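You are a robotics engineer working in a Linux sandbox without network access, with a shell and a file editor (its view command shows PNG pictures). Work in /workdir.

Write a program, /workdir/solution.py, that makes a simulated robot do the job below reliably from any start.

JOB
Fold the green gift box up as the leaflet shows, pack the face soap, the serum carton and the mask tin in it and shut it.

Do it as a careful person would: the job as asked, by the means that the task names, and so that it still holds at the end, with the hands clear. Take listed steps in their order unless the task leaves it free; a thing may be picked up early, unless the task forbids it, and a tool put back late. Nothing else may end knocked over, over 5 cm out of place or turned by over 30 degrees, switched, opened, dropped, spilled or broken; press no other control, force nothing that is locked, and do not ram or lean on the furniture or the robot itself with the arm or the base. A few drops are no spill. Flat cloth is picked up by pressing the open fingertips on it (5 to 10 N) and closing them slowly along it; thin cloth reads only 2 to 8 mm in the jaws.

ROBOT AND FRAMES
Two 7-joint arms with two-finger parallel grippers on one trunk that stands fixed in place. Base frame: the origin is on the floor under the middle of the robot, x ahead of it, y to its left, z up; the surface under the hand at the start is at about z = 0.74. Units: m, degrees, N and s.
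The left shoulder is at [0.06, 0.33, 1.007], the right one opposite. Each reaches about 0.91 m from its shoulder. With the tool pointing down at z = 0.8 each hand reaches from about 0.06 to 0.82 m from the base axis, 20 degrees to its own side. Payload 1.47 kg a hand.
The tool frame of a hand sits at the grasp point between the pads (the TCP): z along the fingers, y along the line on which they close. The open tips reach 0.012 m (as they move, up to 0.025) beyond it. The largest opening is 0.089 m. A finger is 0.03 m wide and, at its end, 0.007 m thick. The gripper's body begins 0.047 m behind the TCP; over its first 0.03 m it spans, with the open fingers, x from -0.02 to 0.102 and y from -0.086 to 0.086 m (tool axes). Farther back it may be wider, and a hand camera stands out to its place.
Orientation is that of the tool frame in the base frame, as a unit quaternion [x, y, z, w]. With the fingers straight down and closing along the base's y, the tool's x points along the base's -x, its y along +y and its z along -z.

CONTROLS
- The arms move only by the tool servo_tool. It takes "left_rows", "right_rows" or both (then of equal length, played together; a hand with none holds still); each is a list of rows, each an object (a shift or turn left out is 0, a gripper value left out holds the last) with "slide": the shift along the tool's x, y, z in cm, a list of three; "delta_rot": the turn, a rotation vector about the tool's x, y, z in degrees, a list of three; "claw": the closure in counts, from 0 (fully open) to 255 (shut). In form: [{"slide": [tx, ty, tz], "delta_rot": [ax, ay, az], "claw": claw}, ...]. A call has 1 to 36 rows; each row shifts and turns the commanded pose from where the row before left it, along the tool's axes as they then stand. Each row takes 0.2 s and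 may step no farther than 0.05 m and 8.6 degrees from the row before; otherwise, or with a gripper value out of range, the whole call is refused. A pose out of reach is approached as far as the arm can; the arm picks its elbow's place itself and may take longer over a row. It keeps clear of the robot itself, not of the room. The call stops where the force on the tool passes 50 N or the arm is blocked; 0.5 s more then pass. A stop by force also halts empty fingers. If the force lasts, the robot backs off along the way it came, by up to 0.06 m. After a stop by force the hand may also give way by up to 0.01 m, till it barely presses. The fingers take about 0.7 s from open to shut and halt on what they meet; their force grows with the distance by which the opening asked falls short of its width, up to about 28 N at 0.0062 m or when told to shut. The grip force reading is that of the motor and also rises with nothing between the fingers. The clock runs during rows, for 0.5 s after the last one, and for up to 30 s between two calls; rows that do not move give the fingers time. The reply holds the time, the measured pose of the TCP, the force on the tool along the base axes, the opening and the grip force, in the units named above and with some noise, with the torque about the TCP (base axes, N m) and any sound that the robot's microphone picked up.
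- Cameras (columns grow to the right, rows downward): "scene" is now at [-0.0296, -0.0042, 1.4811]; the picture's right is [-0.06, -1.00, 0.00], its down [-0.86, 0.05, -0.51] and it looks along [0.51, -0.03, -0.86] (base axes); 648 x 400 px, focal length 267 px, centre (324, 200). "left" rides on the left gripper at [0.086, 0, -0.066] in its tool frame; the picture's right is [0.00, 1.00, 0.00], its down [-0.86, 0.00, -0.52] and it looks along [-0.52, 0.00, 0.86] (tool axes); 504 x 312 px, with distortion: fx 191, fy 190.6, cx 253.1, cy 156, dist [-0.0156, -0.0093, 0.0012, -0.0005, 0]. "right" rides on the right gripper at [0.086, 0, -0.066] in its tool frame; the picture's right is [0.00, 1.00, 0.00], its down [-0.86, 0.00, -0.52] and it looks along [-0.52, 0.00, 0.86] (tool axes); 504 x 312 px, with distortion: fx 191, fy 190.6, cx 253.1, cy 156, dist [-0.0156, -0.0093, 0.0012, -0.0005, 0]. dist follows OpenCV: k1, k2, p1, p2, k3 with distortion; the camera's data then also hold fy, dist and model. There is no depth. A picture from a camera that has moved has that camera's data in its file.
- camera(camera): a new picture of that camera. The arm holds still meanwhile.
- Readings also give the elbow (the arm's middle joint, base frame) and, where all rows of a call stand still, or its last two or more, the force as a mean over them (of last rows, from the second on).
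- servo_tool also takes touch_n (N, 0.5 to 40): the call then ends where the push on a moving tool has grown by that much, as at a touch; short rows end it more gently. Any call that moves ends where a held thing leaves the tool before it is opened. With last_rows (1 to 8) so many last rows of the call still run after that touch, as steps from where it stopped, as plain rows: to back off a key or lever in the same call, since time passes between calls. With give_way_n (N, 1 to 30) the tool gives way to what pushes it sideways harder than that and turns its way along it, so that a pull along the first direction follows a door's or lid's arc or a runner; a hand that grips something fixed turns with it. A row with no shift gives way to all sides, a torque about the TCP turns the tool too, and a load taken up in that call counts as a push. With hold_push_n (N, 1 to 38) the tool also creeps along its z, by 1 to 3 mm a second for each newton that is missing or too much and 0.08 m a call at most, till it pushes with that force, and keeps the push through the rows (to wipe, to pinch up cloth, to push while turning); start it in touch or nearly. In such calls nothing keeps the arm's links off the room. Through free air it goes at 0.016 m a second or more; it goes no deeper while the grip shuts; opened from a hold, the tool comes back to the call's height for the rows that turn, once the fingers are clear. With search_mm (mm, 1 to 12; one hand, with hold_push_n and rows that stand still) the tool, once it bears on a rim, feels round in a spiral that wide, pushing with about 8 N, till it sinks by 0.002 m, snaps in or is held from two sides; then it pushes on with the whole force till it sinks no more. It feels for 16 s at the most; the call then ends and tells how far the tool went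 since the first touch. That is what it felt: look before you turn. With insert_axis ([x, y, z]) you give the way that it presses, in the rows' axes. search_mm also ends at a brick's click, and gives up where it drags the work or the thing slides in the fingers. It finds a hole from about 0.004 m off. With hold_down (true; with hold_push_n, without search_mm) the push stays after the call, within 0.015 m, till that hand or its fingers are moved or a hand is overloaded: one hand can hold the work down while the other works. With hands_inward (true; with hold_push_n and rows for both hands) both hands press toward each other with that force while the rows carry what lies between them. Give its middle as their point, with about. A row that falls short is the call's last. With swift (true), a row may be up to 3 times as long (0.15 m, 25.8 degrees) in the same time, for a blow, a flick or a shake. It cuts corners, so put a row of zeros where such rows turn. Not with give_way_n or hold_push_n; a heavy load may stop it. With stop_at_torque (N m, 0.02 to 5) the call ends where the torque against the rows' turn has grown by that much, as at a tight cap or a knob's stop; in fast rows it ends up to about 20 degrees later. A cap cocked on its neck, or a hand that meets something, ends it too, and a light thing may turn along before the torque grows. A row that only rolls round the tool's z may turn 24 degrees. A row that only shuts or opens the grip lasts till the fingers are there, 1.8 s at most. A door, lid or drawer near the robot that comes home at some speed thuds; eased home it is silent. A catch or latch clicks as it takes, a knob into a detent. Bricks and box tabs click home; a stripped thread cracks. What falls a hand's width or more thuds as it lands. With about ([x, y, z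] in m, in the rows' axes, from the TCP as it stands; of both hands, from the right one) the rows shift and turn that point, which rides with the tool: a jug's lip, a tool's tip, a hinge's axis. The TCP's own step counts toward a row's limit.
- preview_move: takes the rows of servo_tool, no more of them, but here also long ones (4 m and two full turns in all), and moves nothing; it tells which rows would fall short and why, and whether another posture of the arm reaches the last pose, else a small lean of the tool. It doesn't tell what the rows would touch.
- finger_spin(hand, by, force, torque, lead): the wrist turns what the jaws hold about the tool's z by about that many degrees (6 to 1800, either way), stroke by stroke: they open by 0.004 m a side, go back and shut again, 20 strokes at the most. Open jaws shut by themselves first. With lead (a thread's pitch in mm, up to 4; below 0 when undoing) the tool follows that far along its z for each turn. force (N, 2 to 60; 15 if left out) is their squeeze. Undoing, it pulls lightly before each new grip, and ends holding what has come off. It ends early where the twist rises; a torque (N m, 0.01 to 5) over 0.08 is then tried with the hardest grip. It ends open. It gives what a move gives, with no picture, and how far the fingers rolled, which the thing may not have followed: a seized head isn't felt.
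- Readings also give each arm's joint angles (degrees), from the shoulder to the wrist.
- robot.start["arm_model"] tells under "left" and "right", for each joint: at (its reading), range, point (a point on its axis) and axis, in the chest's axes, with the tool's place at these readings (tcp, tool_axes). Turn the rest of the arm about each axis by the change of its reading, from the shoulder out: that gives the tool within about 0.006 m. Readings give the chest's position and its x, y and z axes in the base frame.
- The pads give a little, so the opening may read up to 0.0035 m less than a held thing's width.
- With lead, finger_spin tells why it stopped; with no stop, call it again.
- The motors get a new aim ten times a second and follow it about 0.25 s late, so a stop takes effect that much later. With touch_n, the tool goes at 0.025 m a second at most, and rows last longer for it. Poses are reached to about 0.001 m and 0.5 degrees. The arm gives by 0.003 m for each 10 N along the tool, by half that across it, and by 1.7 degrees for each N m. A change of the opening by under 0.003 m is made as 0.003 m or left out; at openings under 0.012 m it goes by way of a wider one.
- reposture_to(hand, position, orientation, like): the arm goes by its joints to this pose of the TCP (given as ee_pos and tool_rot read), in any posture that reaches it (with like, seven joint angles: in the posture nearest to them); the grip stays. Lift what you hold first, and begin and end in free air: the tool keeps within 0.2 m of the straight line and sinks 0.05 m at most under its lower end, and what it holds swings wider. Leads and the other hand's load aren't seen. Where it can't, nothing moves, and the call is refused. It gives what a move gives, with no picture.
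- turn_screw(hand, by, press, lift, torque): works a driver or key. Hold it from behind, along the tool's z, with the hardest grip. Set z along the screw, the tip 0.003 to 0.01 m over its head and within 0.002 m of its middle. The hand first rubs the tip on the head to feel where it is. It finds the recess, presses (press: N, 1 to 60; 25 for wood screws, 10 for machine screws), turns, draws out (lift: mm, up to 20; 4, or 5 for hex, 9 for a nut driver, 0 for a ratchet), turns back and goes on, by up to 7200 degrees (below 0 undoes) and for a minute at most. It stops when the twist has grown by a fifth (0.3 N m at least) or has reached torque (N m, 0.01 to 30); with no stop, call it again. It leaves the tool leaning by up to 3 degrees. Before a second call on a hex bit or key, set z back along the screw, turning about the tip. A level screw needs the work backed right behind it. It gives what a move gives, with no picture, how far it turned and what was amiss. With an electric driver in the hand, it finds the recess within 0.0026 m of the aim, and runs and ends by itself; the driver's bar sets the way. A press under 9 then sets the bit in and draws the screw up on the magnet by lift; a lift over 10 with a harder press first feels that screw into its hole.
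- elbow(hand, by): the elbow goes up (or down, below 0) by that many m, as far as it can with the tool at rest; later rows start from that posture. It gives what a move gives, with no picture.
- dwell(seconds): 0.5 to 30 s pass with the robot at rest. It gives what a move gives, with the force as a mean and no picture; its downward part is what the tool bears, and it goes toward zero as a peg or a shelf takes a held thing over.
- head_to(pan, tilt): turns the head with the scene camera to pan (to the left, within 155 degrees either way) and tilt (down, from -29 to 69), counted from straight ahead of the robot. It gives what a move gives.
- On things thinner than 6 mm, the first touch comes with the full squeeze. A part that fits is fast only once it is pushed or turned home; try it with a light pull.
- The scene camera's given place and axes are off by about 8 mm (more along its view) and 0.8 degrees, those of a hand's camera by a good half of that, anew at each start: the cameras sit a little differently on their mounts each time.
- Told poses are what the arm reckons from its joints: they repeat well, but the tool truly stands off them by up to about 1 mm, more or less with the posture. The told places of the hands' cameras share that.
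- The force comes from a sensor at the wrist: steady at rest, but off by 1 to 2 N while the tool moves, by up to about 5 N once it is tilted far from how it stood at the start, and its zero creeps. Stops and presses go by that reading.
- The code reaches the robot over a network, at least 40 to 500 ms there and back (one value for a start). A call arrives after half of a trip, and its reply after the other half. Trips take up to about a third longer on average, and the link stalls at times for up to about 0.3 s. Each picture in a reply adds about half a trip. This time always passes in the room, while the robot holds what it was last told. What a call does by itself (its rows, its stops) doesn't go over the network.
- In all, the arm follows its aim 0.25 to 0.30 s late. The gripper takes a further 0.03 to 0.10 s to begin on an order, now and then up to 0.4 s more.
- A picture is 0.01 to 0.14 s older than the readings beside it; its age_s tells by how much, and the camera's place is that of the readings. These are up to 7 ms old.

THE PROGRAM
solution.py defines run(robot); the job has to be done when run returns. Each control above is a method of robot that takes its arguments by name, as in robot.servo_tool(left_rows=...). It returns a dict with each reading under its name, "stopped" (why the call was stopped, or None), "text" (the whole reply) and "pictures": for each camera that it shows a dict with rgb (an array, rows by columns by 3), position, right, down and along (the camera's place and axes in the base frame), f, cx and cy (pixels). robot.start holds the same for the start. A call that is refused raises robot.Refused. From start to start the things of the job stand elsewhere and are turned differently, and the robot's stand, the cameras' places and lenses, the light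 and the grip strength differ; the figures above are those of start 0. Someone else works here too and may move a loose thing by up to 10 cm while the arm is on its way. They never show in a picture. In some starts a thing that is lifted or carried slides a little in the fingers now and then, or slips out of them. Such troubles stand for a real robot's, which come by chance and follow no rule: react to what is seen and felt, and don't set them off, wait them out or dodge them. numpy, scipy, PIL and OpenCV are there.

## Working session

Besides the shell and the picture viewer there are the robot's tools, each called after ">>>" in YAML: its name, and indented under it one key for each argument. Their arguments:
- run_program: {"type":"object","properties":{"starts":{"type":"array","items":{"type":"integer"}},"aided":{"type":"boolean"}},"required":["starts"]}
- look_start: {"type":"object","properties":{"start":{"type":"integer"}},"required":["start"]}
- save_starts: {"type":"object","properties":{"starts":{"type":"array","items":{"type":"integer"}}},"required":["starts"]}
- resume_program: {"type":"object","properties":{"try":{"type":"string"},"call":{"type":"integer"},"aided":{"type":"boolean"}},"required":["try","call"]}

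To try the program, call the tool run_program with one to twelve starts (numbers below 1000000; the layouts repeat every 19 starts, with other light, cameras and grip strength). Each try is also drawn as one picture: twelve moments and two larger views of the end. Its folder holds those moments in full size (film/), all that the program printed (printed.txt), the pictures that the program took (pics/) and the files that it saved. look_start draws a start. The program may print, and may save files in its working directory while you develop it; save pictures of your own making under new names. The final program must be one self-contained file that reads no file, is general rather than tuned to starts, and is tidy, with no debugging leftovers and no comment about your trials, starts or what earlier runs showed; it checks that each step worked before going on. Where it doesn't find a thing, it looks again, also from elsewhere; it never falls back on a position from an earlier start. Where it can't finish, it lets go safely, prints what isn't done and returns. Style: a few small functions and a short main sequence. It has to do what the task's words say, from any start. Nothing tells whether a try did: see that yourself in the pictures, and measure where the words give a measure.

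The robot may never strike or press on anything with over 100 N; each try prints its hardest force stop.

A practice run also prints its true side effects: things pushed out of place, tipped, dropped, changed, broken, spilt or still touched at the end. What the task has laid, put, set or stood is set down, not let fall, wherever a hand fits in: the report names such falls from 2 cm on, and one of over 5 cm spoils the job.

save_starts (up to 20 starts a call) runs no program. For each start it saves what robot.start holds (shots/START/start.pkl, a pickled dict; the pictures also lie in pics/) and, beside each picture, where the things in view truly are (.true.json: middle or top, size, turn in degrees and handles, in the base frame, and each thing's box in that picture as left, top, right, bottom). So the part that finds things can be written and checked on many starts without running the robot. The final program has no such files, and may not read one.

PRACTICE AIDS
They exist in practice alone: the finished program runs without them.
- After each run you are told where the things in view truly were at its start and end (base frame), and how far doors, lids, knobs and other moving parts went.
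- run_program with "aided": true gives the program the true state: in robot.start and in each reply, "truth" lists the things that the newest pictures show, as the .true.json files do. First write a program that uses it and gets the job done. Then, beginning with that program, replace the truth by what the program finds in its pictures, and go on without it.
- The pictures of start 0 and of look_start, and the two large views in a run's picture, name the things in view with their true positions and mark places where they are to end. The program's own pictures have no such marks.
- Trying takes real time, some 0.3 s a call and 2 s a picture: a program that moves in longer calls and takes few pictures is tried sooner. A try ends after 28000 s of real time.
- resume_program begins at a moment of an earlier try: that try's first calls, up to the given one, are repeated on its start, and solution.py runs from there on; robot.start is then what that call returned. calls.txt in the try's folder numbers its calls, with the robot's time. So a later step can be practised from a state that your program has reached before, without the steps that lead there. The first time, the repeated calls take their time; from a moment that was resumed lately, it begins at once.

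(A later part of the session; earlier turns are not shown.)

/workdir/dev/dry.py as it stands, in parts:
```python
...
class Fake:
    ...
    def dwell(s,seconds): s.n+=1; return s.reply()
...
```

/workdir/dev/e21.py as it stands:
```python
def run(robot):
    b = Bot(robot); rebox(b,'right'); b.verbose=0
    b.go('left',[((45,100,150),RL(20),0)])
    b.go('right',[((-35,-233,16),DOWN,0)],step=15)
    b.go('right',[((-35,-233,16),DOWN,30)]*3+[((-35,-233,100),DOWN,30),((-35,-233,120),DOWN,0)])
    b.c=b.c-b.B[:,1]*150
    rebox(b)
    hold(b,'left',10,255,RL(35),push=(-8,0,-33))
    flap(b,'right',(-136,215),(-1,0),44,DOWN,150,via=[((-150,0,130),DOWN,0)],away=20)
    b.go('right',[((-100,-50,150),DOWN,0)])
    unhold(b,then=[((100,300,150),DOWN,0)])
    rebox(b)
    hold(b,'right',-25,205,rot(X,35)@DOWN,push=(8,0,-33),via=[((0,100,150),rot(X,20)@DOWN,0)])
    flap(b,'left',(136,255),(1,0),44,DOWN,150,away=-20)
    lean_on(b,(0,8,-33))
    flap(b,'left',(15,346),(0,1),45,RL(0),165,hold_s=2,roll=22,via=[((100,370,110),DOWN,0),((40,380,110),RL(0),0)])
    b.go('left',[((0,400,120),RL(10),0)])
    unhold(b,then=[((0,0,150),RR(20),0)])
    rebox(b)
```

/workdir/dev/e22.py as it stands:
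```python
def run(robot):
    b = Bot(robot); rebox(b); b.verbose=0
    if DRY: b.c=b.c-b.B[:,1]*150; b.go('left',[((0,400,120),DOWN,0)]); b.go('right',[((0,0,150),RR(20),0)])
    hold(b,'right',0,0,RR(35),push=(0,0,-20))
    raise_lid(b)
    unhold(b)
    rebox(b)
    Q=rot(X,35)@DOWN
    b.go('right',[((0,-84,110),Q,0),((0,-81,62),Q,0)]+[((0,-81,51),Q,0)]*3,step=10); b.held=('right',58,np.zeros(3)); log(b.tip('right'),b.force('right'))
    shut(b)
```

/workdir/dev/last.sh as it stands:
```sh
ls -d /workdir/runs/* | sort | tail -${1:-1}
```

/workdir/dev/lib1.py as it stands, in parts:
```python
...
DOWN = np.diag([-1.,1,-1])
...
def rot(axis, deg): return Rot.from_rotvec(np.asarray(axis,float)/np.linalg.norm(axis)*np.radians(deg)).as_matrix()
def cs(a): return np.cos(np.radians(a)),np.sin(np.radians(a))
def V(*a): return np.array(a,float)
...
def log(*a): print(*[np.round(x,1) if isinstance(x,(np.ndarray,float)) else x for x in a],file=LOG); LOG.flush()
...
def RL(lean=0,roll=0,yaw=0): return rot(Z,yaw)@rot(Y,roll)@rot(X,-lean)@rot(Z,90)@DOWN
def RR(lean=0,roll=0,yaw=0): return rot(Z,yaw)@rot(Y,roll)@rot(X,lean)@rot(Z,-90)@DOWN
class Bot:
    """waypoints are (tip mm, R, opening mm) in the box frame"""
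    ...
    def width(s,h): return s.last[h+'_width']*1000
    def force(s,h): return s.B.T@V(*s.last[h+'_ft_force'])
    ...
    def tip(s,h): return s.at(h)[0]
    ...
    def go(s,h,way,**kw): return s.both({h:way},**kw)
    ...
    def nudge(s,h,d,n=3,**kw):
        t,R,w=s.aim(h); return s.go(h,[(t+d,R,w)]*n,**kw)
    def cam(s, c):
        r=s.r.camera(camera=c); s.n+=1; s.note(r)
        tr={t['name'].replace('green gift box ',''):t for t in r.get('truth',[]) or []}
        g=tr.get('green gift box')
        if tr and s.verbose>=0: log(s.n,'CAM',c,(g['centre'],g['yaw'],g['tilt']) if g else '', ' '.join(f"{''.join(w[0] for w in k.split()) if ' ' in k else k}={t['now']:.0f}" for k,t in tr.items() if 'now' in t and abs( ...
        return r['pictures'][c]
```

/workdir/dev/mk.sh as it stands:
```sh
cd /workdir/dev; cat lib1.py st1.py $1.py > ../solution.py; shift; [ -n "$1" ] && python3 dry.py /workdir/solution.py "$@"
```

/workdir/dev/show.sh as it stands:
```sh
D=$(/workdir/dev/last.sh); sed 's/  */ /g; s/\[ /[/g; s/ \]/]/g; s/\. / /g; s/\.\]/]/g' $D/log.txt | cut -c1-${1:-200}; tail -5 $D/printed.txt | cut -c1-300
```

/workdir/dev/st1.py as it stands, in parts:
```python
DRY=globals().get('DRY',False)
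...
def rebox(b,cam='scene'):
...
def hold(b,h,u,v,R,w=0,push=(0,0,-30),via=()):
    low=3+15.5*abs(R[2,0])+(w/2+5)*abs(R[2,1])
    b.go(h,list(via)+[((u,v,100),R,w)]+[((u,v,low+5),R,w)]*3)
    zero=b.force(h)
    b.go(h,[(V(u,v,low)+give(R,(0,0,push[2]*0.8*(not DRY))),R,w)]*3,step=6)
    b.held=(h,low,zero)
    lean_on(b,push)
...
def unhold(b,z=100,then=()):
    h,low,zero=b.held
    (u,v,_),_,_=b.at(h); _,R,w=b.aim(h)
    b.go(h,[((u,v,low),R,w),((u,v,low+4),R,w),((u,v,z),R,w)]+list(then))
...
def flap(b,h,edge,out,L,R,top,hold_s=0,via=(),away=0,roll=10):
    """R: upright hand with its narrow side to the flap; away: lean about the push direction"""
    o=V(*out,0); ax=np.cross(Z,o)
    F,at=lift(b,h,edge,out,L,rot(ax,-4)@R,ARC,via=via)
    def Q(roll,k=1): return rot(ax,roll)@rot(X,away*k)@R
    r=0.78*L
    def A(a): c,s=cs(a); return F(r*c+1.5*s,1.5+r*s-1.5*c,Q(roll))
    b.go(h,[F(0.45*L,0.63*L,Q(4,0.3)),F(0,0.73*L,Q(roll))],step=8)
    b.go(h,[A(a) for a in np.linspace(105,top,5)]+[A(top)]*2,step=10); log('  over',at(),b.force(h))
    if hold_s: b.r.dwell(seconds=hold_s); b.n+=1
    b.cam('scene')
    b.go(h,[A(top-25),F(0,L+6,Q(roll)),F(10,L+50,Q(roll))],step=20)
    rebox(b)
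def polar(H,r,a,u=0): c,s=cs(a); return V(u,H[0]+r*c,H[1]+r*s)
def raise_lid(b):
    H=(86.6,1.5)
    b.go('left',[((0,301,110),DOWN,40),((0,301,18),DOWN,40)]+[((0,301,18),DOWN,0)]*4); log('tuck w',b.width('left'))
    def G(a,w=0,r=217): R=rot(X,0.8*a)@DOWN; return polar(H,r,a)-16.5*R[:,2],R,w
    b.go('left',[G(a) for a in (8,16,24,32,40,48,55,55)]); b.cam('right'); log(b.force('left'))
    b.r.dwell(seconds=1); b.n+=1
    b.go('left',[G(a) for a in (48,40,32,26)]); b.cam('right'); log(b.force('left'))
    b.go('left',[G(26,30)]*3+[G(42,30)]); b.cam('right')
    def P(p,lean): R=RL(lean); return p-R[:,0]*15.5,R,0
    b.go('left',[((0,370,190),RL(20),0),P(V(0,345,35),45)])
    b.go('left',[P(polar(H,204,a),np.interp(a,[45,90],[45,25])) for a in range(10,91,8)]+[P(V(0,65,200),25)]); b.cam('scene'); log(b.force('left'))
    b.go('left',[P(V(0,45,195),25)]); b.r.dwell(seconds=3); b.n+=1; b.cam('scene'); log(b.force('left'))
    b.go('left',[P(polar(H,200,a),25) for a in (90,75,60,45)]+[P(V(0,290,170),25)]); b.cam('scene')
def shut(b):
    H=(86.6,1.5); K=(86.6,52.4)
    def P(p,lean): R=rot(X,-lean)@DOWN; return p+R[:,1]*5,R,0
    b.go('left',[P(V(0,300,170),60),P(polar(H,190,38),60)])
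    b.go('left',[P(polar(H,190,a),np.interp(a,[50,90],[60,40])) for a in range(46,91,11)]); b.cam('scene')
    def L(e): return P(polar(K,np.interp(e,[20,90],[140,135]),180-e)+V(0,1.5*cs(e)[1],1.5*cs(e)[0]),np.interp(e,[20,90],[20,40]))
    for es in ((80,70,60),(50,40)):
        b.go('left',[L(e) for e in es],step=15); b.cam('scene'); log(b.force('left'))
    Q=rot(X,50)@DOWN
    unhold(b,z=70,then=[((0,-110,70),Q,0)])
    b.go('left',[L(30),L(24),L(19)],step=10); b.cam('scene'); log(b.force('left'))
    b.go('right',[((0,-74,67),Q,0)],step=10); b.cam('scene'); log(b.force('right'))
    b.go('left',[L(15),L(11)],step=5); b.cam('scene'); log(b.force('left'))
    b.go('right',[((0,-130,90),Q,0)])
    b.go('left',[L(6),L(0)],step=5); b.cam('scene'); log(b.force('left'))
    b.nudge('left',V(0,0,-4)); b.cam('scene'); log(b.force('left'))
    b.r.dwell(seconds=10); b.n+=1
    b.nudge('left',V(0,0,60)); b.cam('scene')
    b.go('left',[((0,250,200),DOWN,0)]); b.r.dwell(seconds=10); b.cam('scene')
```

```bash
cd /workdir/dev; sh show.sh | sed 's/[lr][bf]e=[0-9]* *//g; s/\b\(wt\|iw\|fw\|ls\|rs\)=[0-9]* *//g'
```

```text
1 CAM scene ([0.407, 0.023, 0.742], 1.0, 0) lf=91 rlw=76 llw=78
tuck w 2.7
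8 CAM right ([0.408, 0.024, 0.741], 1.0, 0) lf=76 lid=9 bw=49 llw=78 rlw=76
[0 -2.8 -4.9]
11 CAM right ([0.408, 0.024, 0.741], 1.0, 0) lf=84 lid=2 llw=78 bw=25 rlw=76
[0.1 -4.2 -2.3]
13 CAM right ([0.408, 0.024, 0.741], 1.0, 0) lf=84 bw=16 lid=-1 llw=78 rlw=76
16 CAM scene ([0.408, 0.024, 0.741], 1.0, 0) lf=84 lid=10 bw=90 llw=78 rlw=76
[0.6 0.7 -0.2]
19 CAM scene ([0.408, 0.024, 0.741], 1.0, 0) lf=84 lid=16 bw=90 llw=78 rlw=76
[-0.6 1.3 -0.6]
21 CAM scene ([0.408, 0.024, 0.741], 1.0, 0) lf=84 bw=40 lid=4 llw=78 rlw=76
23 CAM scene ([0.408, 0.024, 0.741], 1.0, 0) lf=84 bw=40 lid=4 llw=78 rlw=76
[0.5 -79.3 55.9] [-3 -0.3 13.3]
27 CAM scene ([0.408, 0.024, 0.742], 1.0, 0) lf=84 lid=9 llw=78 rlw=76 bw=84 
29 CAM scene ([0.408, 0.024, 0.742], 1.0, 1) lf=84 lid=29 llw=78 rlw=76 bw=90 
[-0.1 0.9 0.3]
31 CAM scene ([0.409, 0.023, 0.748], 0.0, 4) lf=84 lid=41 llw=77 rlw=76 bw=91 
[-9.5 18.6 32.3]
34 CAM scene ([0.416, -0.047, 0.741], 4.0, 0) lid=41 lf=86 llw=76 rlw=74 bw=91 
[-4.2 17.5 40.2]
 35 stopped in row 4 (left hand): the force on the tool passed its limit at 52 N (the readings are from after the stop); the commanded pose is now the measured one
36 CAM scene ([0.417, -0.049, 0.741], 4.0, 0) lid=40 lf=93 llw=75 rlw=74 bw=91 
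[0.9 1.2 -1.6]
 37 stopped in row 7 (left hand): the force on the tool passed its limit at 59 N (the readings are from after the stop); the commanded pose is now the measured one
38 CAM scene ([0.418, -0.052, 0.741], 3.0, 0) lid=40 lf=90 llw=75 rlw=74 bw=91 
[-0.3 2.7 2.5]
 40 stopped in row 9 (left hand): the force on the tool passed its limit at 57 N (the readings are from after the stop); the commanded pose is now the measured one
41 CAM scene ([0.419, -0.066, 0.741], 3.0, 0) lid=40 lf=79 llw=74 bw=91 rlw=73 
[0.1 2.2 1.5]
43 CAM scene ([0.419, -0.066, 0.741], 3.0, 0) lid=40 lf=79 llw=74 bw=91 rlw=73 
[-1.2 3.6 6.9]
46 CAM scene ([0.419, -0.065, 0.752], 3.0, 7) lid=29 lf=80 llw=74 rlw=73 bw=83 
48 CAM scene ([0.42, -0.066, 0.741], 3.0, 0) lf=80 bw=45 lid=20 llw=74 rlw=73
```

```bash
cd /workdir/dev; sed -i 's/def G(a,w=0,r=217): R=rot(X,0.8\*a)@DOWN/def G(a,w=0,r=217): R=rot(X,1.1*a)@DOWN/; s/for a in (8,16,24,32,40,48,55,55)/for a in (7,14,21,28,35,42,49,55,55)/' st1.py
python3 - <<'E'
s=open('e21.py').read().replace("DOWN,150,via","DOWN,165,hold_s=5,via").replace("DOWN,150,away=-20","DOWN,165,hold_s=5,away=-20").replace("hold_s=2","hold_s=8")
s+='''    hold(b,'right',0,0,RR(35),push=(0,0,-20))
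    raise_lid(b)
    unhold(b)
    rebox(b)
'''
open('e23.py','w').write(s)
E
sh mk.sh e23 0
```

```text
0 relbow-pole 2 @7,8,9,10,11,12,13
```

>>> resume_program:
  try: "034_start0"
  call: 112
  aided: true

```text
start 0: the program ran to its end; ended at 385 s after 81 calls; force stops 0; side effects: none; picture: runs/041_start0/film.png
truly, at the start (base frame, m): green gift box middle [0.404, 0.169, 0.741], turned 0.0 degrees; face soap middle [0.313, -0.203, 0.754], turned -78.0 degrees; green gift box inside top [0.404, 0.171, 0.743], turned 0.0 degrees; serum carton middle [0.398, -0.194, 0.755], turned -89.0 degrees; mask tin middle [0.482, -0.184, 0.754], turned -84.0 degrees; gift box leaflet middle [0.73, 0.128, 0.873], turned -95.0 degrees; green gift box right side middle [0.526, 0.168, 0.741], turned to 0.0 degrees (shut 90.0, open 0.0); green gift box right back ear middle [0.527, 0.28, 0.741], turned to 0.0 degrees (shut 90.0, open 0.0); green gift box right front ear middle [0.525, 0.056, 0.741], turned to -0.0 degrees (shut 90.0, open 0.0); green gift box back wall middle [0.405, 0.281, 0.741], turned to -0.0 degrees (shut 90.0, open 0.0); white goods tray middle [0.398, -0.194, 0.745], turned -84.0 degrees; green gift box right lid wing middle [0.518, 0.391, 0.741], turned to 0.0 degrees (shut 90.0, open 0.0); green gift box front wall middle [0.403, 0.057, 0.741], turned to -0.0 degrees (shut 90.0, open 0.0); green gift box lid middle [0.406, 0.388, 0.741], turned to 0.0 degrees (shut 90.0, open 0.0); green gift box wall top middle [0.403, 0.028, 0.741], turned to -0.0 degrees (shut 90.0, open 0.0); towel middle [0.622, -0.438, 0.761], its own corners [[0.533, -0.406, 0.743], [0.656, -0.481, 0.743], [0.767, -0.458, 0.743], [0.54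, -0.37, 0.743]], 26% lying open
truly, at the end (base frame, m): green gift box middle [0.408, 0.022, 0.741], turned 0.0 degrees; face soap middle [0.313, -0.203, 0.754], turned -78.0 degrees; green gift box inside top [0.408, 0.024, 0.743], turned 0.0 degrees; serum carton middle [0.398, -0.194, 0.755], turned -89.0 degrees; mask tin middle [0.482, -0.184, 0.754], turned -84.0 degrees; green gift box lid flap middle [0.409, 0.252, 0.901], turned to 90.9 degrees (shut 90.0, open 0.0); green gift box wall top middle [0.408, -0.061, 0.793], turned to 79.9 degrees (shut 90.0, open 0.0); green gift box inner wall middle [0.408, -0.058, 0.769], turned to 99.2 degrees (shut 90.0, open 0.0); green gift box front wall middle [0.408, -0.065, 0.767], turned to 89.5 degrees (shut 90.0, open 0.0); green gift box left side middle [0.311, 0.023, 0.767], turned to 88.8 degrees (shut 90.0, open 0.0); green gift box right side middle [0.505, 0.022, 0.767], turned to 88.8 degrees (shut 90.0, open 0.0); green gift box left back ear middle [0.34, 0.106, 0.768], turned to 90.1 degrees (shut 90.0, open 0.0); green gift box right back ear middle [0.477, 0.106, 0.768], turned to 87.7 degrees (shut 90.0, open 0.0); green gift box back wall middle [0.409, 0.128, 0.758], turned to 39.9 degrees (shut 90.0, open 0.0); green gift box lid middle [0.409, 0.207, 0.83], turned to 3.3 degrees (shut 90.0, open 0.0); green gift box left lid wing middle [0.319, 0.197, 0.847], turned to 95.0 degrees (shut 90.0, open 0.0)
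truly, parts that move: green gift box right side turns from 90 (shut) to 0 (open) degrees: 0 at the start, 0 to 88.9 on the way, 88.8 at the end; green gift box right back ear turns from 90 (shut) to 0 (open) degrees: 0 at the start, 0 to 90.1 on the way, 87.7 at the end; green gift box right front ear turns from 90 (shut) to 0 (open) degrees: -0 at the start, -0 to -0 on the way, -0 at the end; green gift box back wall turns from 90 (shut) to 0 (open) degrees: -0 at the start, -0.1 to 90.5 on the way, 39.9 at the end; green gift box right lid wing turns from 90 (shut) to 0 (open) degrees: 0 at the start, 0 to 161.1 on the way, 94.7 at the end; green gift box front wall turns from 90 (shut) to 0 (open) degrees: -0 at the start, -0 to 89.7 on the way, 89.5 at the end; green gift box lid turns from 90 (shut) to 0 (open) degrees: 0 at the start, -1.1 to 15.9 on the way, 3.3 at the end; green gift box wall top turns from 90 (shut) to 0 (open) degrees: -0 at the start, -0 to 81.8 on the way, 79.9 at the end
```

```bash
cd /workdir/dev; sh show.sh | sed 's/[lr][bf]e=[0-9]* *//g; s/\b\(wt\|iw\|fw\|ls\|rs\)=[0-9]* *//g'; tail -1 $(./last.sh)/calls.txt
```

```text
1 CAM right ([0.405, 0.17, 0.742], 0.0, 0) 
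5 CAM scene ([0.408, 0.021, 0.741], 0.0, 0) 
 engaged [44 -0.2] d -0.7 c 13.8 z -1.5
 lifted [39.1 19] [-13.7 -1.4 0.6]
 lifted [32.7 23.6] [-8.3 -2 1.1]
 over [-30.5 12.9] [-3.2 0.7 1.7]
20 CAM scene ([0.408, 0.021, 0.742], 0.0, 0) llw=162 
22 CAM scene ([0.408, 0.021, 0.742], 0.0, 0) llw=95 
25 CAM scene ([0.407, 0.021, 0.742], 0.0, 0) 
 engaged [44 2.3] d -2.2 c 10.4 z -1.2
 lifted [35 26.4] [9.9 2.5 2]
 lifted [29 24.7] [4.1 -0.6 -1.6]
 over [-31.3 13.6] [1.7 1 2.8]
40 CAM scene ([0.409, 0.022, 0.742], 0.0, 0) rlw=161 llw=95 
42 CAM scene ([0.409, 0.022, 0.742], 0.0, 0) llw=95 rlw=95 
 engaged [45 -0.2] d -2.4 c 10.2 z -0.3
 lifted [36.2 25.8] [-0.4 11.9 3.7]
 lifted [30.2 24.5] [1.3 2.6 -1.2]
 over [-31 15.5] [-4 5.6 11.3]
54 CAM scene ([0.408, 0.022, 0.742], 0.0, 0) lf=159 llw=95 rlw=95 
56 CAM scene ([0.408, 0.022, 0.742], 0.0, 0) llw=95 lf=95 rlw=95 
59 CAM scene ([0.408, 0.022, 0.742], 0.0, 0) lf=95 
tuck w 3.2
66 CAM right ([0.409, 0.023, 0.741], 0.0, 0) lf=92 lid=9 llw=95 bw=48 rlw=95
[0.1 -2.4 -5.1]
69 CAM right ([0.409, 0.023, 0.741], 0.0, 0) lf=91 lid=2 llw=95 rlw=95 
[0.7 -3.5 -1.7]
71 CAM right ([0.409, 0.023, 0.741], 0.0, 0) lf=91 bw=15 lid=-1 llw=95
74 CAM scene ([0.409, 0.023, 0.741], 0.0, 0) lf=91 lid=10 bw=89 llw=95 rlw=95
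[-0.2 0.8 -0.3]
77 CAM scene ([0.409, 0.023, 0.741], 0.0, 0) lf=91 lid=16 bw=90 rlw=95 llw=95
[0.2 0.9 0.6]
79 CAM scene ([0.408, 0.023, 0.741], 0.0, 0) lf=91 bw=40 lid=3 llw=95 rlw=95
81 CAM scene ([0.408, 0.022, 0.741], 0.0, 0) lf=91 bw=40 lid=3 llw=95
193 385.3 s camera
```

```bash
cd /workdir/dev; cat > e24.py <<'E'
def run(robot):
    b = Bot(robot); rebox(b); b.verbose=0
    if DRY: b.c=b.c-b.B[:,1]*150; b.go('left',[((0,290,170),RL(25),0)]); b.go('right',[((0,0,100),RR(35),0)])
    Q=rot(X,50)@DOWN
    b.go('right',[((0,-84,110),Q,0),((0,-81,64),Q,0)]+[((0,-81,53),Q,0)]*3,step=10); b.held=('right',59,np.zeros(3)); log(b.tip('right'),b.force('right'))
    shut(b)
E
python3 - <<'E'
s=open('st1.py').read()
c=s.index('def shut')
s=s[:c]+'''def shut(b):
    H=(86.6,1.5); K=(86.6,52.4)
    def P(p,lean): R=rot(X,-lean)@DOWN; return p+R[:,1]*5,R,0
    def see():
        b.cam('scene'); log(b.force('left'),b.force('right')); return DRY or np.linalg.norm(b.force('left'))<14
    b.go('left',[P(V(0,320,150),60),P(polar(H,190,33),60)])
    b.go('left',[P(polar(H,190,a),np.interp(a,[50,90],[60,40])) for a in range(46,91,11)]); b.cam('scene')
    def L(e): return P(polar(K,np.interp(e,[20,90],[140,135]),180-e)+V(0,1.5*cs(e)[1],1.5*cs(e)[0]),np.interp(e,[20,90],[20,40]))
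    for es in ((80,70,60),(50,),(40,)):
        b.go('left',[L(e) for e in es],step=15)
        if not see(): return
    Q=rot(X,50)@DOWN
    unhold(b,z=70,then=[((0,-110,70),Q,0)])
    b.go('left',[L(30),L(24),L(19)],step=10)
    if not see(): return
    b.go('right',[((0,-74,67),Q,0)],step=10); see()
    b.go('left',[L(15),L(11)],step=5)
    if not see(): return
    b.go('right',[((0,-130,90),Q,0)])
    b.go('left',[L(6)],step=5); see()
    b.go('left',[L(0)],step=5); see()
    b.nudge('left',V(0,0,-4)); see()
    b.r.dwell(seconds=10); b.n+=1
    b.nudge('left',V(0,0,60)); b.cam('scene')
    b.go('left',[((0,250,200),DOWN,0)]); b.r.dwell(seconds=10); b.cam('scene')
'''
open('st1.py','w').write(s)
E
sh mk.sh e24 0
```

```text
0 Llink-Rlink 12 @19
```

>>> resume_program:
  try: "041_start0"
  call: 193
  aided: true

```text
start 0: the program ran to its end; ended at 443 s after 31 calls; force stops 0; side effects: none; picture: runs/042_start0/film.png
truly, at the start (base frame, m): green gift box middle [0.404, 0.169, 0.741], turned 0.0 degrees; face soap middle [0.313, -0.203, 0.754], turned -78.0 degrees; green gift box inside top [0.404, 0.171, 0.743], turned 0.0 degrees; serum carton middle [0.398, -0.194, 0.755], turned -89.0 degrees; mask tin middle [0.482, -0.184, 0.754], turned -84.0 degrees; gift box leaflet middle [0.73, 0.128, 0.873], turned -95.0 degrees; green gift box right side middle [0.526, 0.168, 0.741], turned to 0.0 degrees (shut 90.0, open 0.0); green gift box right back ear middle [0.527, 0.28, 0.741], turned to 0.0 degrees (shut 90.0, open 0.0); green gift box right front ear middle [0.525, 0.056, 0.741], turned to -0.0 degrees (shut 90.0, open 0.0); green gift box back wall middle [0.405, 0.281, 0.741], turned to -0.0 degrees (shut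 90.0, open 0.0); white goods tray middle [0.398, -0.194, 0.745], turned -84.0 degrees; green gift box right lid wing middle [0.518, 0.391, 0.741], turned to 0.0 degrees (shut 90.0, open 0.0); green gift box front wall middle [0.403, 0.057, 0.741], turned to -0.0 degrees (shut 90.0, open 0.0); green gift box lid middle [0.406, 0.388, 0.741], turned to 0.0 degrees (shut 90.0, open 0.0); green gift box wall top middle [0.403, 0.028, 0.741], turned to -0.0 degrees (shut 90.0, open 0.0); towel middle [0.622, -0.438, 0.761], its own corners [[0.533, -0.406, 0.743], [0.656, -0.481, 0.743], [0.767, -0.458, 0.743], [0.54, -0.37, 0.743]], 26% lying open
truly, at the end (base frame, m): green gift box middle [0.408, 0.007, 0.741], turned -1.0 degrees; face soap middle [0.313, -0.203, 0.754], turned -78.0 degrees; green gift box inside top [0.409, 0.009, 0.743], turned -1.0 degrees; serum carton middle [0.398, -0.194, 0.755], turned -89.0 degrees; mask tin middle [0.482, -0.184, 0.754], turned -84.0 degrees; green gift box wall top middle [0.407, -0.076, 0.793], turned to 79.8 degrees (shut 90.0, open 0.0); green gift box front wall middle [0.407, -0.08, 0.767], turned to 89.5 degrees (shut 90.0, open 0.0); green gift box inner wall middle [0.407, -0.073, 0.769], turned to 99.3 degrees (shut 90.0, open 0.0); white goods tray middle [0.398, -0.194, 0.745], turned -84.0 degrees; green gift box right side middle [0.505, 0.005, 0.767], turned to 89.5 degrees (shut 90.0, open 0.0); green gift box left side middle [0.312, 0.009, 0.767], turned to 89.5 degrees (shut 90.0, open 0.0); green gift box lid flap middle [0.409, 0.052, 0.927], turned to 94.6 degrees (shut 90.0, open 0.0); green gift box lid middle [0.41, 0.098, 0.859], turned to 56.8 degrees (shut 90.0, open 0.0); green gift box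 right lid wing middle [0.5, 0.077, 0.856], turned to 94.6 degrees (shut 90.0, open 0.0); green gift box left lid wing middle [0.32, 0.08, 0.856], turned to 95.0 degrees (shut 90.0, open 0.0); green gift box right back ear middle [0.478, 0.09, 0.767], turned to 87.7 degrees (shut 90.0, open 0.0)
truly, parts that move: green gift box right side turns from 90 (shut) to 0 (open) degrees: 0 at the start, 0 to 89.5 on the way, 89.5 at the end; green gift box right back ear turns from 90 (shut) to 0 (open) degrees: 0 at the start, 0 to 90.1 on the way, 87.7 at the end; green gift box right front ear turns from 90 (shut) to 0 (open) degrees: -0 at the start, -0 to -0 on the way, -0 at the end; green gift box back wall turns from 90 (shut) to 0 (open) degrees: -0 at the start, -0.1 to 90.5 on the way, 85 at the end; green gift box right lid wing turns from 90 (shut) to 0 (open) degrees: 0 at the start, 0 to 161.1 on the way, 94.6 at the end; green gift box front wall turns from 90 (shut) to 0 (open) degrees: -0 at the start, -0 to 89.7 on the way, 89.5 at the end; green gift box lid turns from 90 (shut) to 0 (open) degrees: 0 at the start, -1.1 to 91.9 on the way, 56.8 at the end; green gift box wall top turns from 90 (shut) to 0 (open) degrees: -0 at the start, -0 to 81.8 on the way, 79.8 at the end
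```

```bash
cd /workdir/dev; sh show.sh | sed 's/[lr][bf]e=[0-9]* *//g; s/\b\(wt\|iw\|fw\|ls\|rs\)=[0-9]* *//g'; tail -1 $(./last.sh)/calls.txt
```

```text
1 CAM scene ([0.408, 0.022, 0.741], 0.0, 0) lf=91 bw=40 lid=3
[-0.4 -80.6 56.9] [-0.6 0.8 10.1]
5 CAM scene ([0.408, 0.022, 0.742], 0.0, 0) lf=91 lid=9 rlw=95 llw=95 
7 CAM scene ([0.408, 0.022, 0.743], 0.0, 1) lf=91 lid=29 llw=95 rlw=95 
[0.3 0.9 0] [-0.8 -1.3 10.3]
9 CAM scene ([0.408, 0.022, 0.743], 0.0, 1) lf=91 lid=39 llw=95 rlw=95 
[-0.6 1.5 0.2] [-0.4 -0.5 10.1]
11 CAM scene ([0.409, 0.022, 0.742], 0.0, 0) lf=91 lid=49 llw=95 rlw=95 
[-0.3 1 0.7] [-0.4 0.4 10]
14 CAM scene ([0.407, 0.008, 0.741], -1.0, 0) lf=91 lid=68 rlw=95 llw=95 
[-0.6 0.1 1] [0.8 0.9 -1.6]
16 CAM scene ([0.407, 0.011, 0.741], -1.0, 0) lid=69 rlw=95 llw=95 bw=90
[-0.1 0.8 0.9] [0.8 -0.2 -1.8]
18 CAM scene ([0.408, 0.009, 0.741], -1.0, 0) lid=75 rlw=95 llw=95 bw=90
[-0.9 3 9.2] [1.1 -1.8 -8.2]
21 CAM scene ([0.408, 0.007, 0.741], -1.0, 0) lid=84 llw=95 rlw=95 bw=90
[-0.1 -0 0.8] [0.8 0.8 -1.6]
23 CAM scene ([0.408, 0.007, 0.741], -1.0, 0) lid=91 llw=95 rlw=95 bw=90
[-0.1 -0.3 1.6] [0.7 0.8 -1.6]
25 CAM scene ([0.408, 0.007, 0.741], -1.0, 0) lid=92 rlw=95 bw=90 
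[-0.8 0.9 4.8] [0.7 0.7 -1.6]
28 CAM scene ([0.408, 0.007, 0.741], -1.0, 0) lf=95 lid=72 llw=95 rlw=95 
30 CAM scene ([0.408, 0.007, 0.741], -1.0, 0) lf=95 lid=57 rlw=95 llw=95
224 443.1 s camera
```

```bash
cd /workdir/dev
python3 - <<'E'
s=open('st1.py').read()
a=s.index('def raise_lid')
s=s[:a]+'''def raise_lid(b,tuck=55):
    H=(86.6,1.5)
    def G(a,w=0,r=216,out=18): R=rot(X,1.08*a+tuck-90)@DOWN; return polar(H,r,a)-out*R[:,2],R,w
    b.go('left',[G(0,40,214.4,110),G(0,40,214.4,22)]+[G(0,0,214.4,22)]*4); log('tuck w',b.width('left'))
    b.go('left',[G(a,out=22) for a in range(6,85,6)]+[G(84,out=22)]); b.cam('right'); log(b.force('left'))
    b.r.dwell(seconds=1); b.n+=1
    b.go('left',[G(a,out=22) for a in (78,72,66,60,54,48,42)]); b.cam('right'); log(b.force('left'))
    b.go('left',[G(42,30,out=22)]*3+[G(42,30,out=90),((0,340,200),DOWN,0)]); b.cam('right')
def shut(b):
    H=(86.6,1.5); K=(86.6,52.4)
    def P(p,lean): R=rot(X,-lean)@DOWN; return p+R[:,1]*5,R,0
    def see():
        b.cam('scene'); log(b.force('left'),b.force('right')); return DRY or np.linalg.norm(b.force('left'))<14
    b.go('left',[P(V(0,340,130),60),P(polar(H,190,26),60)])
    b.go('left',[P(polar(H,190,a),np.interp(a,[50,90],[60,40])) for a in range(35,91,11)]); b.cam('scene')
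    def L(e): return P(polar(K,np.interp(e,[20,90],[140,135]),180-e)+V(0,1.5*cs(e)[1],1.5*cs(e)[0]),np.interp(e,[20,90],[20,40]))
    for es in ((80,70,60),(50,40)):
        b.go('left',[L(e) for e in es],step=15)
        if not see(): return
    Q=rot(X,50)@DOWN
    unhold(b,z=70,then=[((0,-135,80),Q,0)])
    b.go('left',[L(30),L(24),L(19)],step=10)
    rebox(b)
    b.go('left',[L(19)],step=10)
    b.go('right',[((0,-110,74),Q,0),((0,-78,72),Q,0)],step=10); see(); rebox(b)
    b.go('left',[L(15),L(11)],step=5)
    if not see(): return
    b.go('right',[((0,-130,90),Q,0)])
    b.go('left',[L(6)],step=5); see()
    b.go('left',[L(0)],step=5); see()
    b.nudge('left',V(0,0,-4)); see()
    b.r.dwell(seconds=10); b.n+=1
    b.nudge('left',V(0,0,60)); b.cam('scene')
    b.go('left',[((0,250,200),DOWN,0)])
    for _ in range(3): b.r.dwell(seconds=20); b.cam('scene')
'''
open('st1.py','w').write(s)
s=open('e23.py').read().replace("165,hold_s=8,roll=22","100,roll=10")
s+='''    Q=rot(X,50)@DOWN
    b.go('right',[((0,-84,110),Q,0),((0,-81,64),Q,0)]+[((0,-81,51),Q,0)]*3,step=10); b.held=('right',59,np.zeros(3)); log(b.tip('right'),b.force('right'))
    shut(b)
'''
s=s.replace("raise_lid(b)","raise_lid(b,50)").replace("hold(b,'right',0,0,RR(35),push=(0,0,-20))","hold(b,'right',0,-20,RR(35),push=(0,0,-25))")
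open('e25.py','w').write(s)
E
sed -i 's/np.linspace(105,top,5)/np.linspace(min(105,top),top,5)/' st1.py
sh mk.sh e25 0
```

```text
0 relbow-pole 2 @7,8,9,10,11,12,13; l-reach -28 @48; r-reach -140 @56; Llink-Rlink 14 @69
```

```bash
cd /workdir/dev; cat dry.py; cat kin.py; cat model.py
```

```text
"""kinematic dry run: python3 dry.py prog.py starts..."""
import sys, json, pickle, os, numpy as np
sys.path.insert(0,'/workdir/dev')
from model import *
from scipy.spatial.transform import Rotation as Rot
BP=np.load('/workdir/dev/boxposes.npy')
S=np.array([(0,0,1),(0,0,-1)]+[(np.cos(a)*c,np.sin(a)*c,z) for z,c in((-.7,.714),(0,1),(.7,.714)) for a in np.linspace(0,6.283,8,endpoint=False)])
def Rz(a): return Rot.from_euler('z',a,degrees=True).as_matrix()
class Fake:
    Refused=RuntimeError
    def __init__(s,i):
        st=pickle.load(open(f'/workdir/shots/{i}/start.pkl','rb')); s.i=i
        s.p={h:np.array(st[h+'_ee_pos']) for h in AM}; s.R={h:Rot.from_quat(st[h+'_tool_rot']).as_matrix() for h in AM}
        s.q={h:np.array(st[h+'_joint angles']) for h in AM}; s.w={h:.0887 for h in AM}
        s.T={}
        for c in ('scene','left','right'):
            for t in json.load(open(f'/workdir/shots/{i}/pics/000_{c}.true.json'))['things']: s.T[t['name']]=t
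        s.obs={}
        lf=LEAF.get(i)
        if lf is not None:
            s.obs['leaflet']=np.array([(x,y,z) for x in(-.21,.21) for y,z in((-.096,0),(.096,0),(.06,.265))])@Rz(lf[2]).T+[lf[0],lf[1],.74]
        t=s.T.get('white goods tray',{'centre':s.T['serum carton']['centre'],'yaw':s.T['mask tin']['yaw']})
        s.obs['tray']=boxpts((-.08,.08),(-.14,.14),(0,.026))@Rz(t['yaw']).T+[*t['centre'][:2],.74]
        s.obs['pole']=boxpts((-.13,-.07),(-.03,.03),(.7,1.5))
        s.n=0; s.bad={}; s.start=s.reply(); s.start['pictures']=st['pictures']; s.tag=''
    def reply(s,stopped=None):
        r={'time':0,'stopped':stopped,'text':'','truth':list(s.T.values()),'pictures':{c:None for c in('scene','left','right')}}
        for h in AM:
            r.update({h+'_ee_pos':s.p[h].copy(),h+'_tool_rot':Rot.from_matrix(s.R[h]).as_quat(),h+'_ft_force':[0,0,0],h+'_width':s.w[h],h+'_joint angles':s.q[h]})
        return r
    def flag(s,k,v):
        k=(s.n,k); s.bad[k]=min(s.bad.get(k,1e9),v)
    def check(s,moved):
        H={h:hand_world(s.p[h],s.R[h],s.w[h]) for h in AM}
        for h in AM:
            for k,(a,b,r) in arm_caps(h,s.q[h]).items(): H[h][k]=np.vstack([a+S*r,b+S*r])
        def near(A,B,m):
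            if np.any(A.min(0)>B.max(0)+m) or np.any(B.min(0)>A.max(0)+m): return 1
            return dist(A,B)
        for ka,A in H['left'].items():
            for kb,B in H['right'].items():
                d=near(A,B,.015)
                if d<.015: s.flag(f'L{ka.strip("-1")}-R{kb.strip("-1")}',d*1000)
        for h in moved:
            for ka,A in H[h].items():
                if ka=='col': continue
                if not ka.startswith('fing') and A[:,2].min()<.748: s.flag(h[0]+ka+'-table',(A[:,2].min()-.74)*1000)
                for kb,B in s.obs.items():
                    if kb=='tray' and ka.startswith('fing') and s.w[h]>.02: continue
                    d=near(A,B,.02)
                    if d<.02: s.flag(f'{h[0]}{ka.strip("-1")}-{kb}',d*1000)
                if ka in('neck','wrist','cam','body'):
                    for kb in('col','upper'):
                        d=near(A,H[h][kb],.01)
                        if d<.01: s.flag(f'{h[0]}{ka}-own{kb}',d*1000)
    def servo_tool(s,left_rows=None,right_rows=None,touch_n=None,**kw):
        s.n+=1; rows={h:r for h,r in(('left',left_rows),('right',right_rows)) if r}
        for i in range(max(map(len,rows.values()))):
            for h,rr in rows.items():
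                r=rr[i]; sl=np.array(r.get('slide',[0,0,0]))/100
                assert np.linalg.norm(sl)<=.05 and np.linalg.norm(r.get('delta_rot',[0]))<=8.6
                s.p[h]=s.p[h]+s.R[h]@sl; s.R[h]=s.R[h]@Rot.from_rotvec(r.get('delta_rot',[0,0,0]),degrees=True).as_matrix()
                if 'claw' in r: s.w[h]=.0887*(1-r['claw']/255)
                s.q[h],e=ik(h,s.p[h],s.R[h],s.q[h])
                if e>1e-3: s.flag(h[0]+'-reach',-e*1000)
                if touch_n:
                    z=min(v[:,2].min() for v in hand_world(s.p[h],s.R[h],s.w[h]).values())
                    if z<.74: s.p[h][2]+=.74-z; return s.reply('touch')
            s.check(rows)
        return s.reply()
    def camera(s,camera): s.n+=1; return s.reply()
    def dwell(s,seconds): s.n+=1; return s.reply()
    def head_to(s,**k): s.n+=1; return s.reply()
LEAF={int(k):v for k,v in json.load(open('/workdir/dev/leaf.json')).items()}
if __name__=='__main__':
    os.chdir('/workdir/tmp'); src=open(sys.argv[1]).read()
    for i in map(int,sys.argv[2:]):
        g={'DRY':True}; exec(src,g); f=Fake(i); g['run'](f)
        by={}
        for (n,k),v in f.bad.items(): by.setdefault(k,[]).append((n,v))
        print(i,'; '.join(f"{k} {min(v for n,v in l):.0f} @{','.join(str(n) for n,v in l)}" for k,l in by.items()))
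import numpy as np, pickle
from scipy.spatial.transform import Rotation as Rot
ST=pickle.load(open('/workdir/shots/0/start.pkl','rb'))
AM=ST['arm_model']; CH=np.array([0,0,1.007])
def rodr(a,t):
    K=np.array([[0,-a[2],a[1]],[a[2],0,-a[0]],[-a[1],a[0],0]]); return np.eye(3)+np.sin(t)*K+(1-np.cos(t))*K@K
def fk(h,q):
    m=AM[h]; R=np.eye(3); t=CH.copy(); P=[];A=[]
    for i in range(7):
        a=np.array(m['axis'][i]);a/=np.linalg.norm(a); p=np.array(m['point'][i])
        P.append(R@p+t);A.append(R@a)
        Q=rodr(a,np.radians(q[i]-m['at'][i])); t=t+R@(p-Q@p); R=R@Q
    return R@np.array(m['tcp'])+t, R@np.array(m['tool_axes']).T, np.array(P), np.array(A)
def ik(h,p,R,q0,it=60,null=None):
    q=np.array(q0,float); rg=np.array(AM[h]['range'])
    for _ in range(it):
        pp,RR,P,A=fk(h,q)
        e=np.r_[p-pp,0.2*Rot.from_matrix(R@RR.T).as_rotvec()]
        if np.linalg.norm(e)<2e-4: break
        J=np.vstack([np.cross(A,pp-P).T,0.2*A.T])
        dq=J.T@np.linalg.solve(J@J.T+1e-4*np.eye(6),e)
        g=np.radians(np.clip(rg[:,0]+25-q,0,None)-np.clip(q-rg[:,1]+25,0,None))*0.3
        dq+=g-np.linalg.pinv(J)@(J@g)
        dq*=min(1,0.3/np.abs(dq).max())
        q=np.clip(q+np.degrees(dq),rg[:,0]+1,rg[:,1]-1)
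    return q,np.linalg.norm(e)
if __name__=='__main__':
    print(fk('right',[169.8,-59.6,-124.8,90.2,-54.6,60.4,-119.3])[:2])
    for h in AM:
        p,R,P,A=fk(h,[0]*7); print(h,np.round(p,3),np.round(R,2)); print(np.round(P,3),np.round(A,2))
import numpy as np, itertools
from kin import fk, ik, AM
def tiplen(w): return np.interp(w,[0,0.0071,0.0196,0.0444,0.067,0.0887],[0.0245,0.025,0.0254,0.0236,0.0193,0.0123])
def boxpts(x,y,z): return np.array(list(itertools.product(x,y,z)),float)
def hand_parts(w):
    """convex parts (point sets, mm, tool frame)"""
    t=tiplen(w)*1000; h=w*500; P={}
    for s in (-1,1):
        P['fing%d'%s]=np.vstack([boxpts((-15.5,15.5),(s*h,s*(h+5)),(t,t-42)),boxpts((-14,14),(s*h,s*(h+28)),(t-50,))])
        ky=np.interp(w,[0,0.0444,0.0887],[56,72,86]); kz=np.interp(w,[0,0.0444,0.0887],[-45,-58,-78])
        P['link%d'%s]=np.vstack([boxpts((-17,17),(s*h,s*(h+24)),(t-48,t-62)),boxpts((-8,8),(s*ky,),(kz+6,kz-8)),boxpts((-17,17),(s*15,),(-65,))])
    P['body']=np.vstack([boxpts((-26,26),(-52,52),(-58,)),boxpts((-38,38),(-42,42),(-150,))])
    P['cam']=boxpts((68,104),(-16,16),(-55,-95))
    P['stalk']=np.vstack([boxpts((35,),(-6,6),(-115,-130)),boxpts((80,),(-6,6),(-70,-85))])
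    P['back']=boxpts((-30,-62),(-17,17),(-88,-135))
    a=np.linspace(0,6.283,10,endpoint=False)
    P['neck']=np.array([(45*np.cos(i),45*np.sin(i),z) for i in a for z in(-150,-275)])
    return P
def arm_caps(h,q):
    p,R,P,A=fk(h,q)
    top=P[6]-R[:,2]*0.097
    mid=P[3]+(P[4]-P[3])*0.3
    return {'wrist':(P[5],top,0.048),'fore':(P[3],P[5],0.052),'elbow':(P[3]-A[3]*0.04,P[3]+A[3]*0.04,0.06),'upper':(P[1],P[2],0.065),'col':(P[0]-[0,0,0.27],P[0],0.07)}
def dist(A,B):
    """distance of two convex point sets (Gilbert)"""
    d=A.mean(0)-B.mean(0); lo=0
    for _ in range(60):
        s=A[np.argmin(A@d)]-B[np.argmax(B@d)]; n=np.linalg.norm(d)
        if n<1e-5: return 0.
        lo=max(lo,s@d/n)
        if n-lo<5e-4: break
        e=s-d; t=np.clip(-d@e/(e@e+1e-18),0,1); d=d+t*e
    return lo
def hand_world(p,R,w): return {k:v@R.T/1000+p for k,v in hand_parts(w).items()}
if __name__=='__main__':
    from ortho import *; from scipy.spatial.transform import Rotation as Rot
    import glob
    fs=sorted(glob.glob('/workdir/runs/004_start0/pics/*left.png'))[1:]
    qs=[([124,-20,-78,117,-21,69,-125],0,0),([106,-7,-65,117,-7,65,-46],0,-90),([106,-7,-65,117,-7,65,-46],.0449,-90),([106,-7,-65,117,-7,65,-46],.0887,-90),([96,-5,-56,118,-4,65,42],0,-180),([96,-5,-56,118,-4,65,42],0,-180)]
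    out=[]
    for f,(q,w,yaw) in zip(fs,qs):
        c=load(f); im=cv2.resize(c['rgb'],None,fx=2,fy=2,interpolation=cv2.INTER_CUBIC)
        R=Rot.from_euler('z',yaw,degrees=True).as_matrix()@np.diag([-1,1,-1.])
        for k,v in hand_world(np.array([.42,-.05,.98]),R,w).items():
            px=project(c,v); px=px[px[:,0]>-1000]
            if len(px)>2: cv2.polylines(im,[cv2.convexHull((px*2+.5).astype(np.int32))],True,(255,0,0),1)
        for k,(a,b,r) in arm_caps('right',q).items():
            g=np.random.randn(300,3); g*=r/np.linalg.norm(g,axis=1)[:,None]
            px=project(c,np.vstack([a+g,b+g])); px=px[np.abs(px[:,0])<1500]
            if len(px)>2: cv2.polylines(im,[cv2.convexHull((px*2+.5).astype(np.int32))],True,(0,0,255),1)
        out.append(np.rot90(im,-1)[:620,:480])
    Image.fromarray(np.hstack([out[i] for i in (0,1,3,5)])).save('/workdir/tmp/a.png')
```

>>> resume_program:
  try: "034_start0"
  call: 112
  aided: true

```text
start 0: the program ran to its end; ended at 472 s after 105 calls; force stops 0; side effects: none; picture: runs/043_start0/film.png
truly, at the start (base frame, m): green gift box middle [0.404, 0.169, 0.741], turned 0.0 degrees; face soap middle [0.313, -0.203, 0.754], turned -78.0 degrees; green gift box inside top [0.404, 0.171, 0.743], turned 0.0 degrees; serum carton middle [0.398, -0.194, 0.755], turned -89.0 degrees; mask tin middle [0.482, -0.184, 0.754], turned -84.0 degrees; gift box leaflet middle [0.73, 0.128, 0.873], turned -95.0 degrees; green gift box right side middle [0.526, 0.168, 0.741], turned to 0.0 degrees (shut 90.0, open 0.0); green gift box right back ear middle [0.527, 0.28, 0.741], turned to 0.0 degrees (shut 90.0, open 0.0); green gift box right front ear middle [0.525, 0.056, 0.741], turned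 to -0.0 degrees (shut 90.0, open 0.0); green gift box back wall middle [0.405, 0.281, 0.741], turned to -0.0 degrees (shut 90.0, open 0.0); white goods tray middle [0.398, -0.194, 0.745], turned -84.0 degrees; green gift box right lid wing middle [0.518, 0.391, 0.741], turned to 0.0 degrees (shut 90.0, open 0.0); green gift box front wall middle [0.403, 0.057, 0.741], turned to -0.0 degrees (shut 90.0, open 0.0); green gift box lid middle [0.406, 0.388, 0.741], turned to 0.0 degrees (shut 90.0, open 0.0); green gift box wall top middle [0.403, 0.028, 0.741], turned to -0.0 degrees (shut 90.0, open 0.0); towel middle [0.622, -0.438, 0.761], its own corners [[0.533, -0.406, 0.743], [0.656, -0.481, 0.743], [0.767, -0.458, 0.743], [0.54, -0.37, 0.743]], 26% lying open
truly, at the end (base frame, m): green gift box middle [0.409, -0.006, 0.741], turned 0.0 degrees; face soap middle [0.313, -0.203, 0.754], turned -78.0 degrees; green gift box inside top [0.409, -0.004, 0.743], turned 0.0 degrees; serum carton middle [0.398, -0.194, 0.755], turned -89.0 degrees; mask tin middle [0.482, -0.184, 0.754], turned -84.0 degrees; green gift box wall top middle [0.409, -0.089, 0.793], turned to 79.8 degrees (shut 90.0, open 0.0); green gift box front wall middle [0.409, -0.092, 0.767], turned to 89.5 degrees (shut 90.0, open 0.0); green gift box lid flap middle [0.409, -0.081, 0.774], turned to 88.0 degrees (shut 90.0, open 0.0); green gift box inner wall middle [0.409, -0.085, 0.769], turned to 99.3 degrees (shut 90.0, open 0.0); white goods tray middle [0.398, -0.194, 0.745], turned -84.0 degrees; green gift box lid middle [0.409, 0.002, 0.794], turned to 91.5 degrees (shut 90.0, open 0.0); green gift box left lid wing middle [0.319, -0.002, 0.774], turned to 95.2 degrees (shut 90.0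, open 0.0); green gift box right lid wing middle [0.499, -0.002, 0.774], turned to 94.4 degrees (shut 90.0, open 0.0); green gift box left side middle [0.312, -0.006, 0.767], turned to 89.5 degrees (shut 90.0, open 0.0); green gift box right side middle [0.506, -0.006, 0.767], turned to 89.5 degrees (shut 90.0, open 0.0); green gift box back wall middle [0.409, 0.082, 0.767], turned to 87.5 degrees (shut 90.0, open 0.0)
truly, parts that move: green gift box right side turns from 90 (shut) to 0 (open) degrees: 0 at the start, 0 to 89.5 on the way, 89.5 at the end; green gift box right back ear turns from 90 (shut) to 0 (open) degrees: 0 at the start, 0 to 90 on the way, 89.4 at the end; green gift box right front ear turns from 90 (shut) to 0 (open) degrees: -0 at the start, -0 to -0 on the way, -0 at the end; green gift box back wall turns from 90 (shut) to 0 (open) degrees: -0 at the start, -0.1 to 90.5 on the way, 87.5 at the end; green gift box right lid wing turns from 90 (shut) to 0 (open) degrees: 0 at the start, 0 to 160.5 on the way, 94.4 at the end; green gift box front wall turns from 90 (shut) to 0 (open) degrees: -0 at the start, -0 to 90.2 on the way, 89.5 at the end; green gift box lid turns from 90 (shut) to 0 (open) degrees: 0 at the start, -0.5 to 91.9 on the way, 91.5 at the end; green gift box wall top turns from 90 (shut) to 0 (open) degrees: -0 at the start, -0 to 81.8 on the way, 79.8 at the end
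```

```bash
cd /workdir/dev; sh show.sh | sed 's/[lr][bf]e=[0-9]* *//g; s/\b\(wt\|iw\|fw\|ls\|rs\)=[0-9]* *//g' | tail -n +14; tail -1 $(./last.sh)/calls.txt
```

```text
40 CAM scene ([0.408, 0.023, 0.742], 1.0, 0) rlw=160 llw=95 
42 CAM scene ([0.408, 0.023, 0.742], 1.0, 0) llw=95 rlw=94 
 engaged [45 -0.1] d -2.7 c 9.9 z 0.2
 lifted [36.1 25.9] [-0.6 11.7 3.8]
 lifted [29.2 24.5] [0.1 2.8 -1.4]
 over [-3.4 35.2] [0.3 3.5 -0.9]
53 CAM scene ([0.407, 0.022, 0.742], 1.0, 0) lf=100 llw=95 rlw=94 
55 CAM scene ([0.407, 0.022, 0.742], 1.0, 0) llw=95 lf=53 rlw=94 
58 CAM scene ([0.407, 0.022, 0.742], 1.0, 0) lf=53 
tuck w 3.2
64 CAM right ([0.407, 0.022, 0.742], 1.0, 0) lf=54 lid=8 bw=78 rlw=94
[-1.2 0.2 -5.6]
67 CAM right ([0.408, 0.022, 0.741], 1.0, 0) lf=51 lid=1 rlw=94 llw=95
[2 -5 -4.6]
69 CAM right ([0.408, 0.022, 0.741], 1.0, 0) lf=51 bw=30
71 CAM scene ([0.408, 0.022, 0.741], 1.0, 0) lf=51 bw=30
[0.9 -82 56.8] [0.1 -1.1 10.3]
75 CAM scene ([0.408, 0.022, 0.742], 1.0, 0) lf=51 lid=8 rlw=94 llw=95 bw=84 
77 CAM scene ([0.408, 0.022, 0.742], 1.0, 0) lf=51 lid=28 rlw=94 llw=95 bw=90 
[-0.8 1.2 0.3] [0.2 -0.5 9.9]
79 CAM scene ([0.408, 0.022, 0.742], 1.0, 0) lf=51 lid=49 rlw=94 llw=95 bw=90 
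[0.3 1.1 0.1] [0.4 -0.7 9.9]
82 CAM scene ([0.407, 0.013, 0.741], 0.0, 0) lid=68 lf=51 rlw=94 llw=95 bw=90 
85 CAM scene ([0.408, 0.006, 0.741], 0.0, 0) lf=100 lid=66 rlw=94 llw=95 bw=90 
[-1.6 6.7 10.7] [1.8 -4.9 -10.2]
86 CAM scene ([0.408, 0.006, 0.741], 0.0, 0) lf=100 lid=66 rlw=94 llw=95 bw=90 
88 CAM scene ([0.409, -0.004, 0.741], 0.0, 0) lid=75 rlw=94 llw=95 bw=90 
[-1 4 11.5] [1.6 -2.5 -10.5]
91 CAM scene ([0.409, -0.006, 0.741], 0.0, 0) lid=84 llw=95 rlw=94 bw=90 
[-0 -0.6 1.1] [0.8 0.7 -1.3]
93 CAM scene ([0.409, -0.006, 0.741], 0.0, 0) lid=90 llw=95 rlw=94 bw=90 
[-0.4 -0.1 1.4] [0.9 0.8 -1.6]
95 CAM scene ([0.409, -0.006, 0.741], 0.0, 0) lid=92 llw=95 rlw=94 bw=90 
[-0.3 0.4 2.1] [0.8 0.8 -1.6]
98 CAM scene ([0.409, -0.006, 0.741], 0.0, 0) lid=92 llw=95 rlw=94 bw=88 
100 CAM scene ([0.409, -0.006, 0.741], 0.0, 0) lid=92 llw=95 rlw=94 bw=88 
101 CAM scene ([0.409, -0.006, 0.741], 0.0, 0) lid=92 llw=95 rlw=94 bw=88 
102 CAM scene ([0.409, -0.006, 0.741], 0.0, 0) lid=92 llw=95 rlw=94 bw=88 
217 471.8 s camera
```

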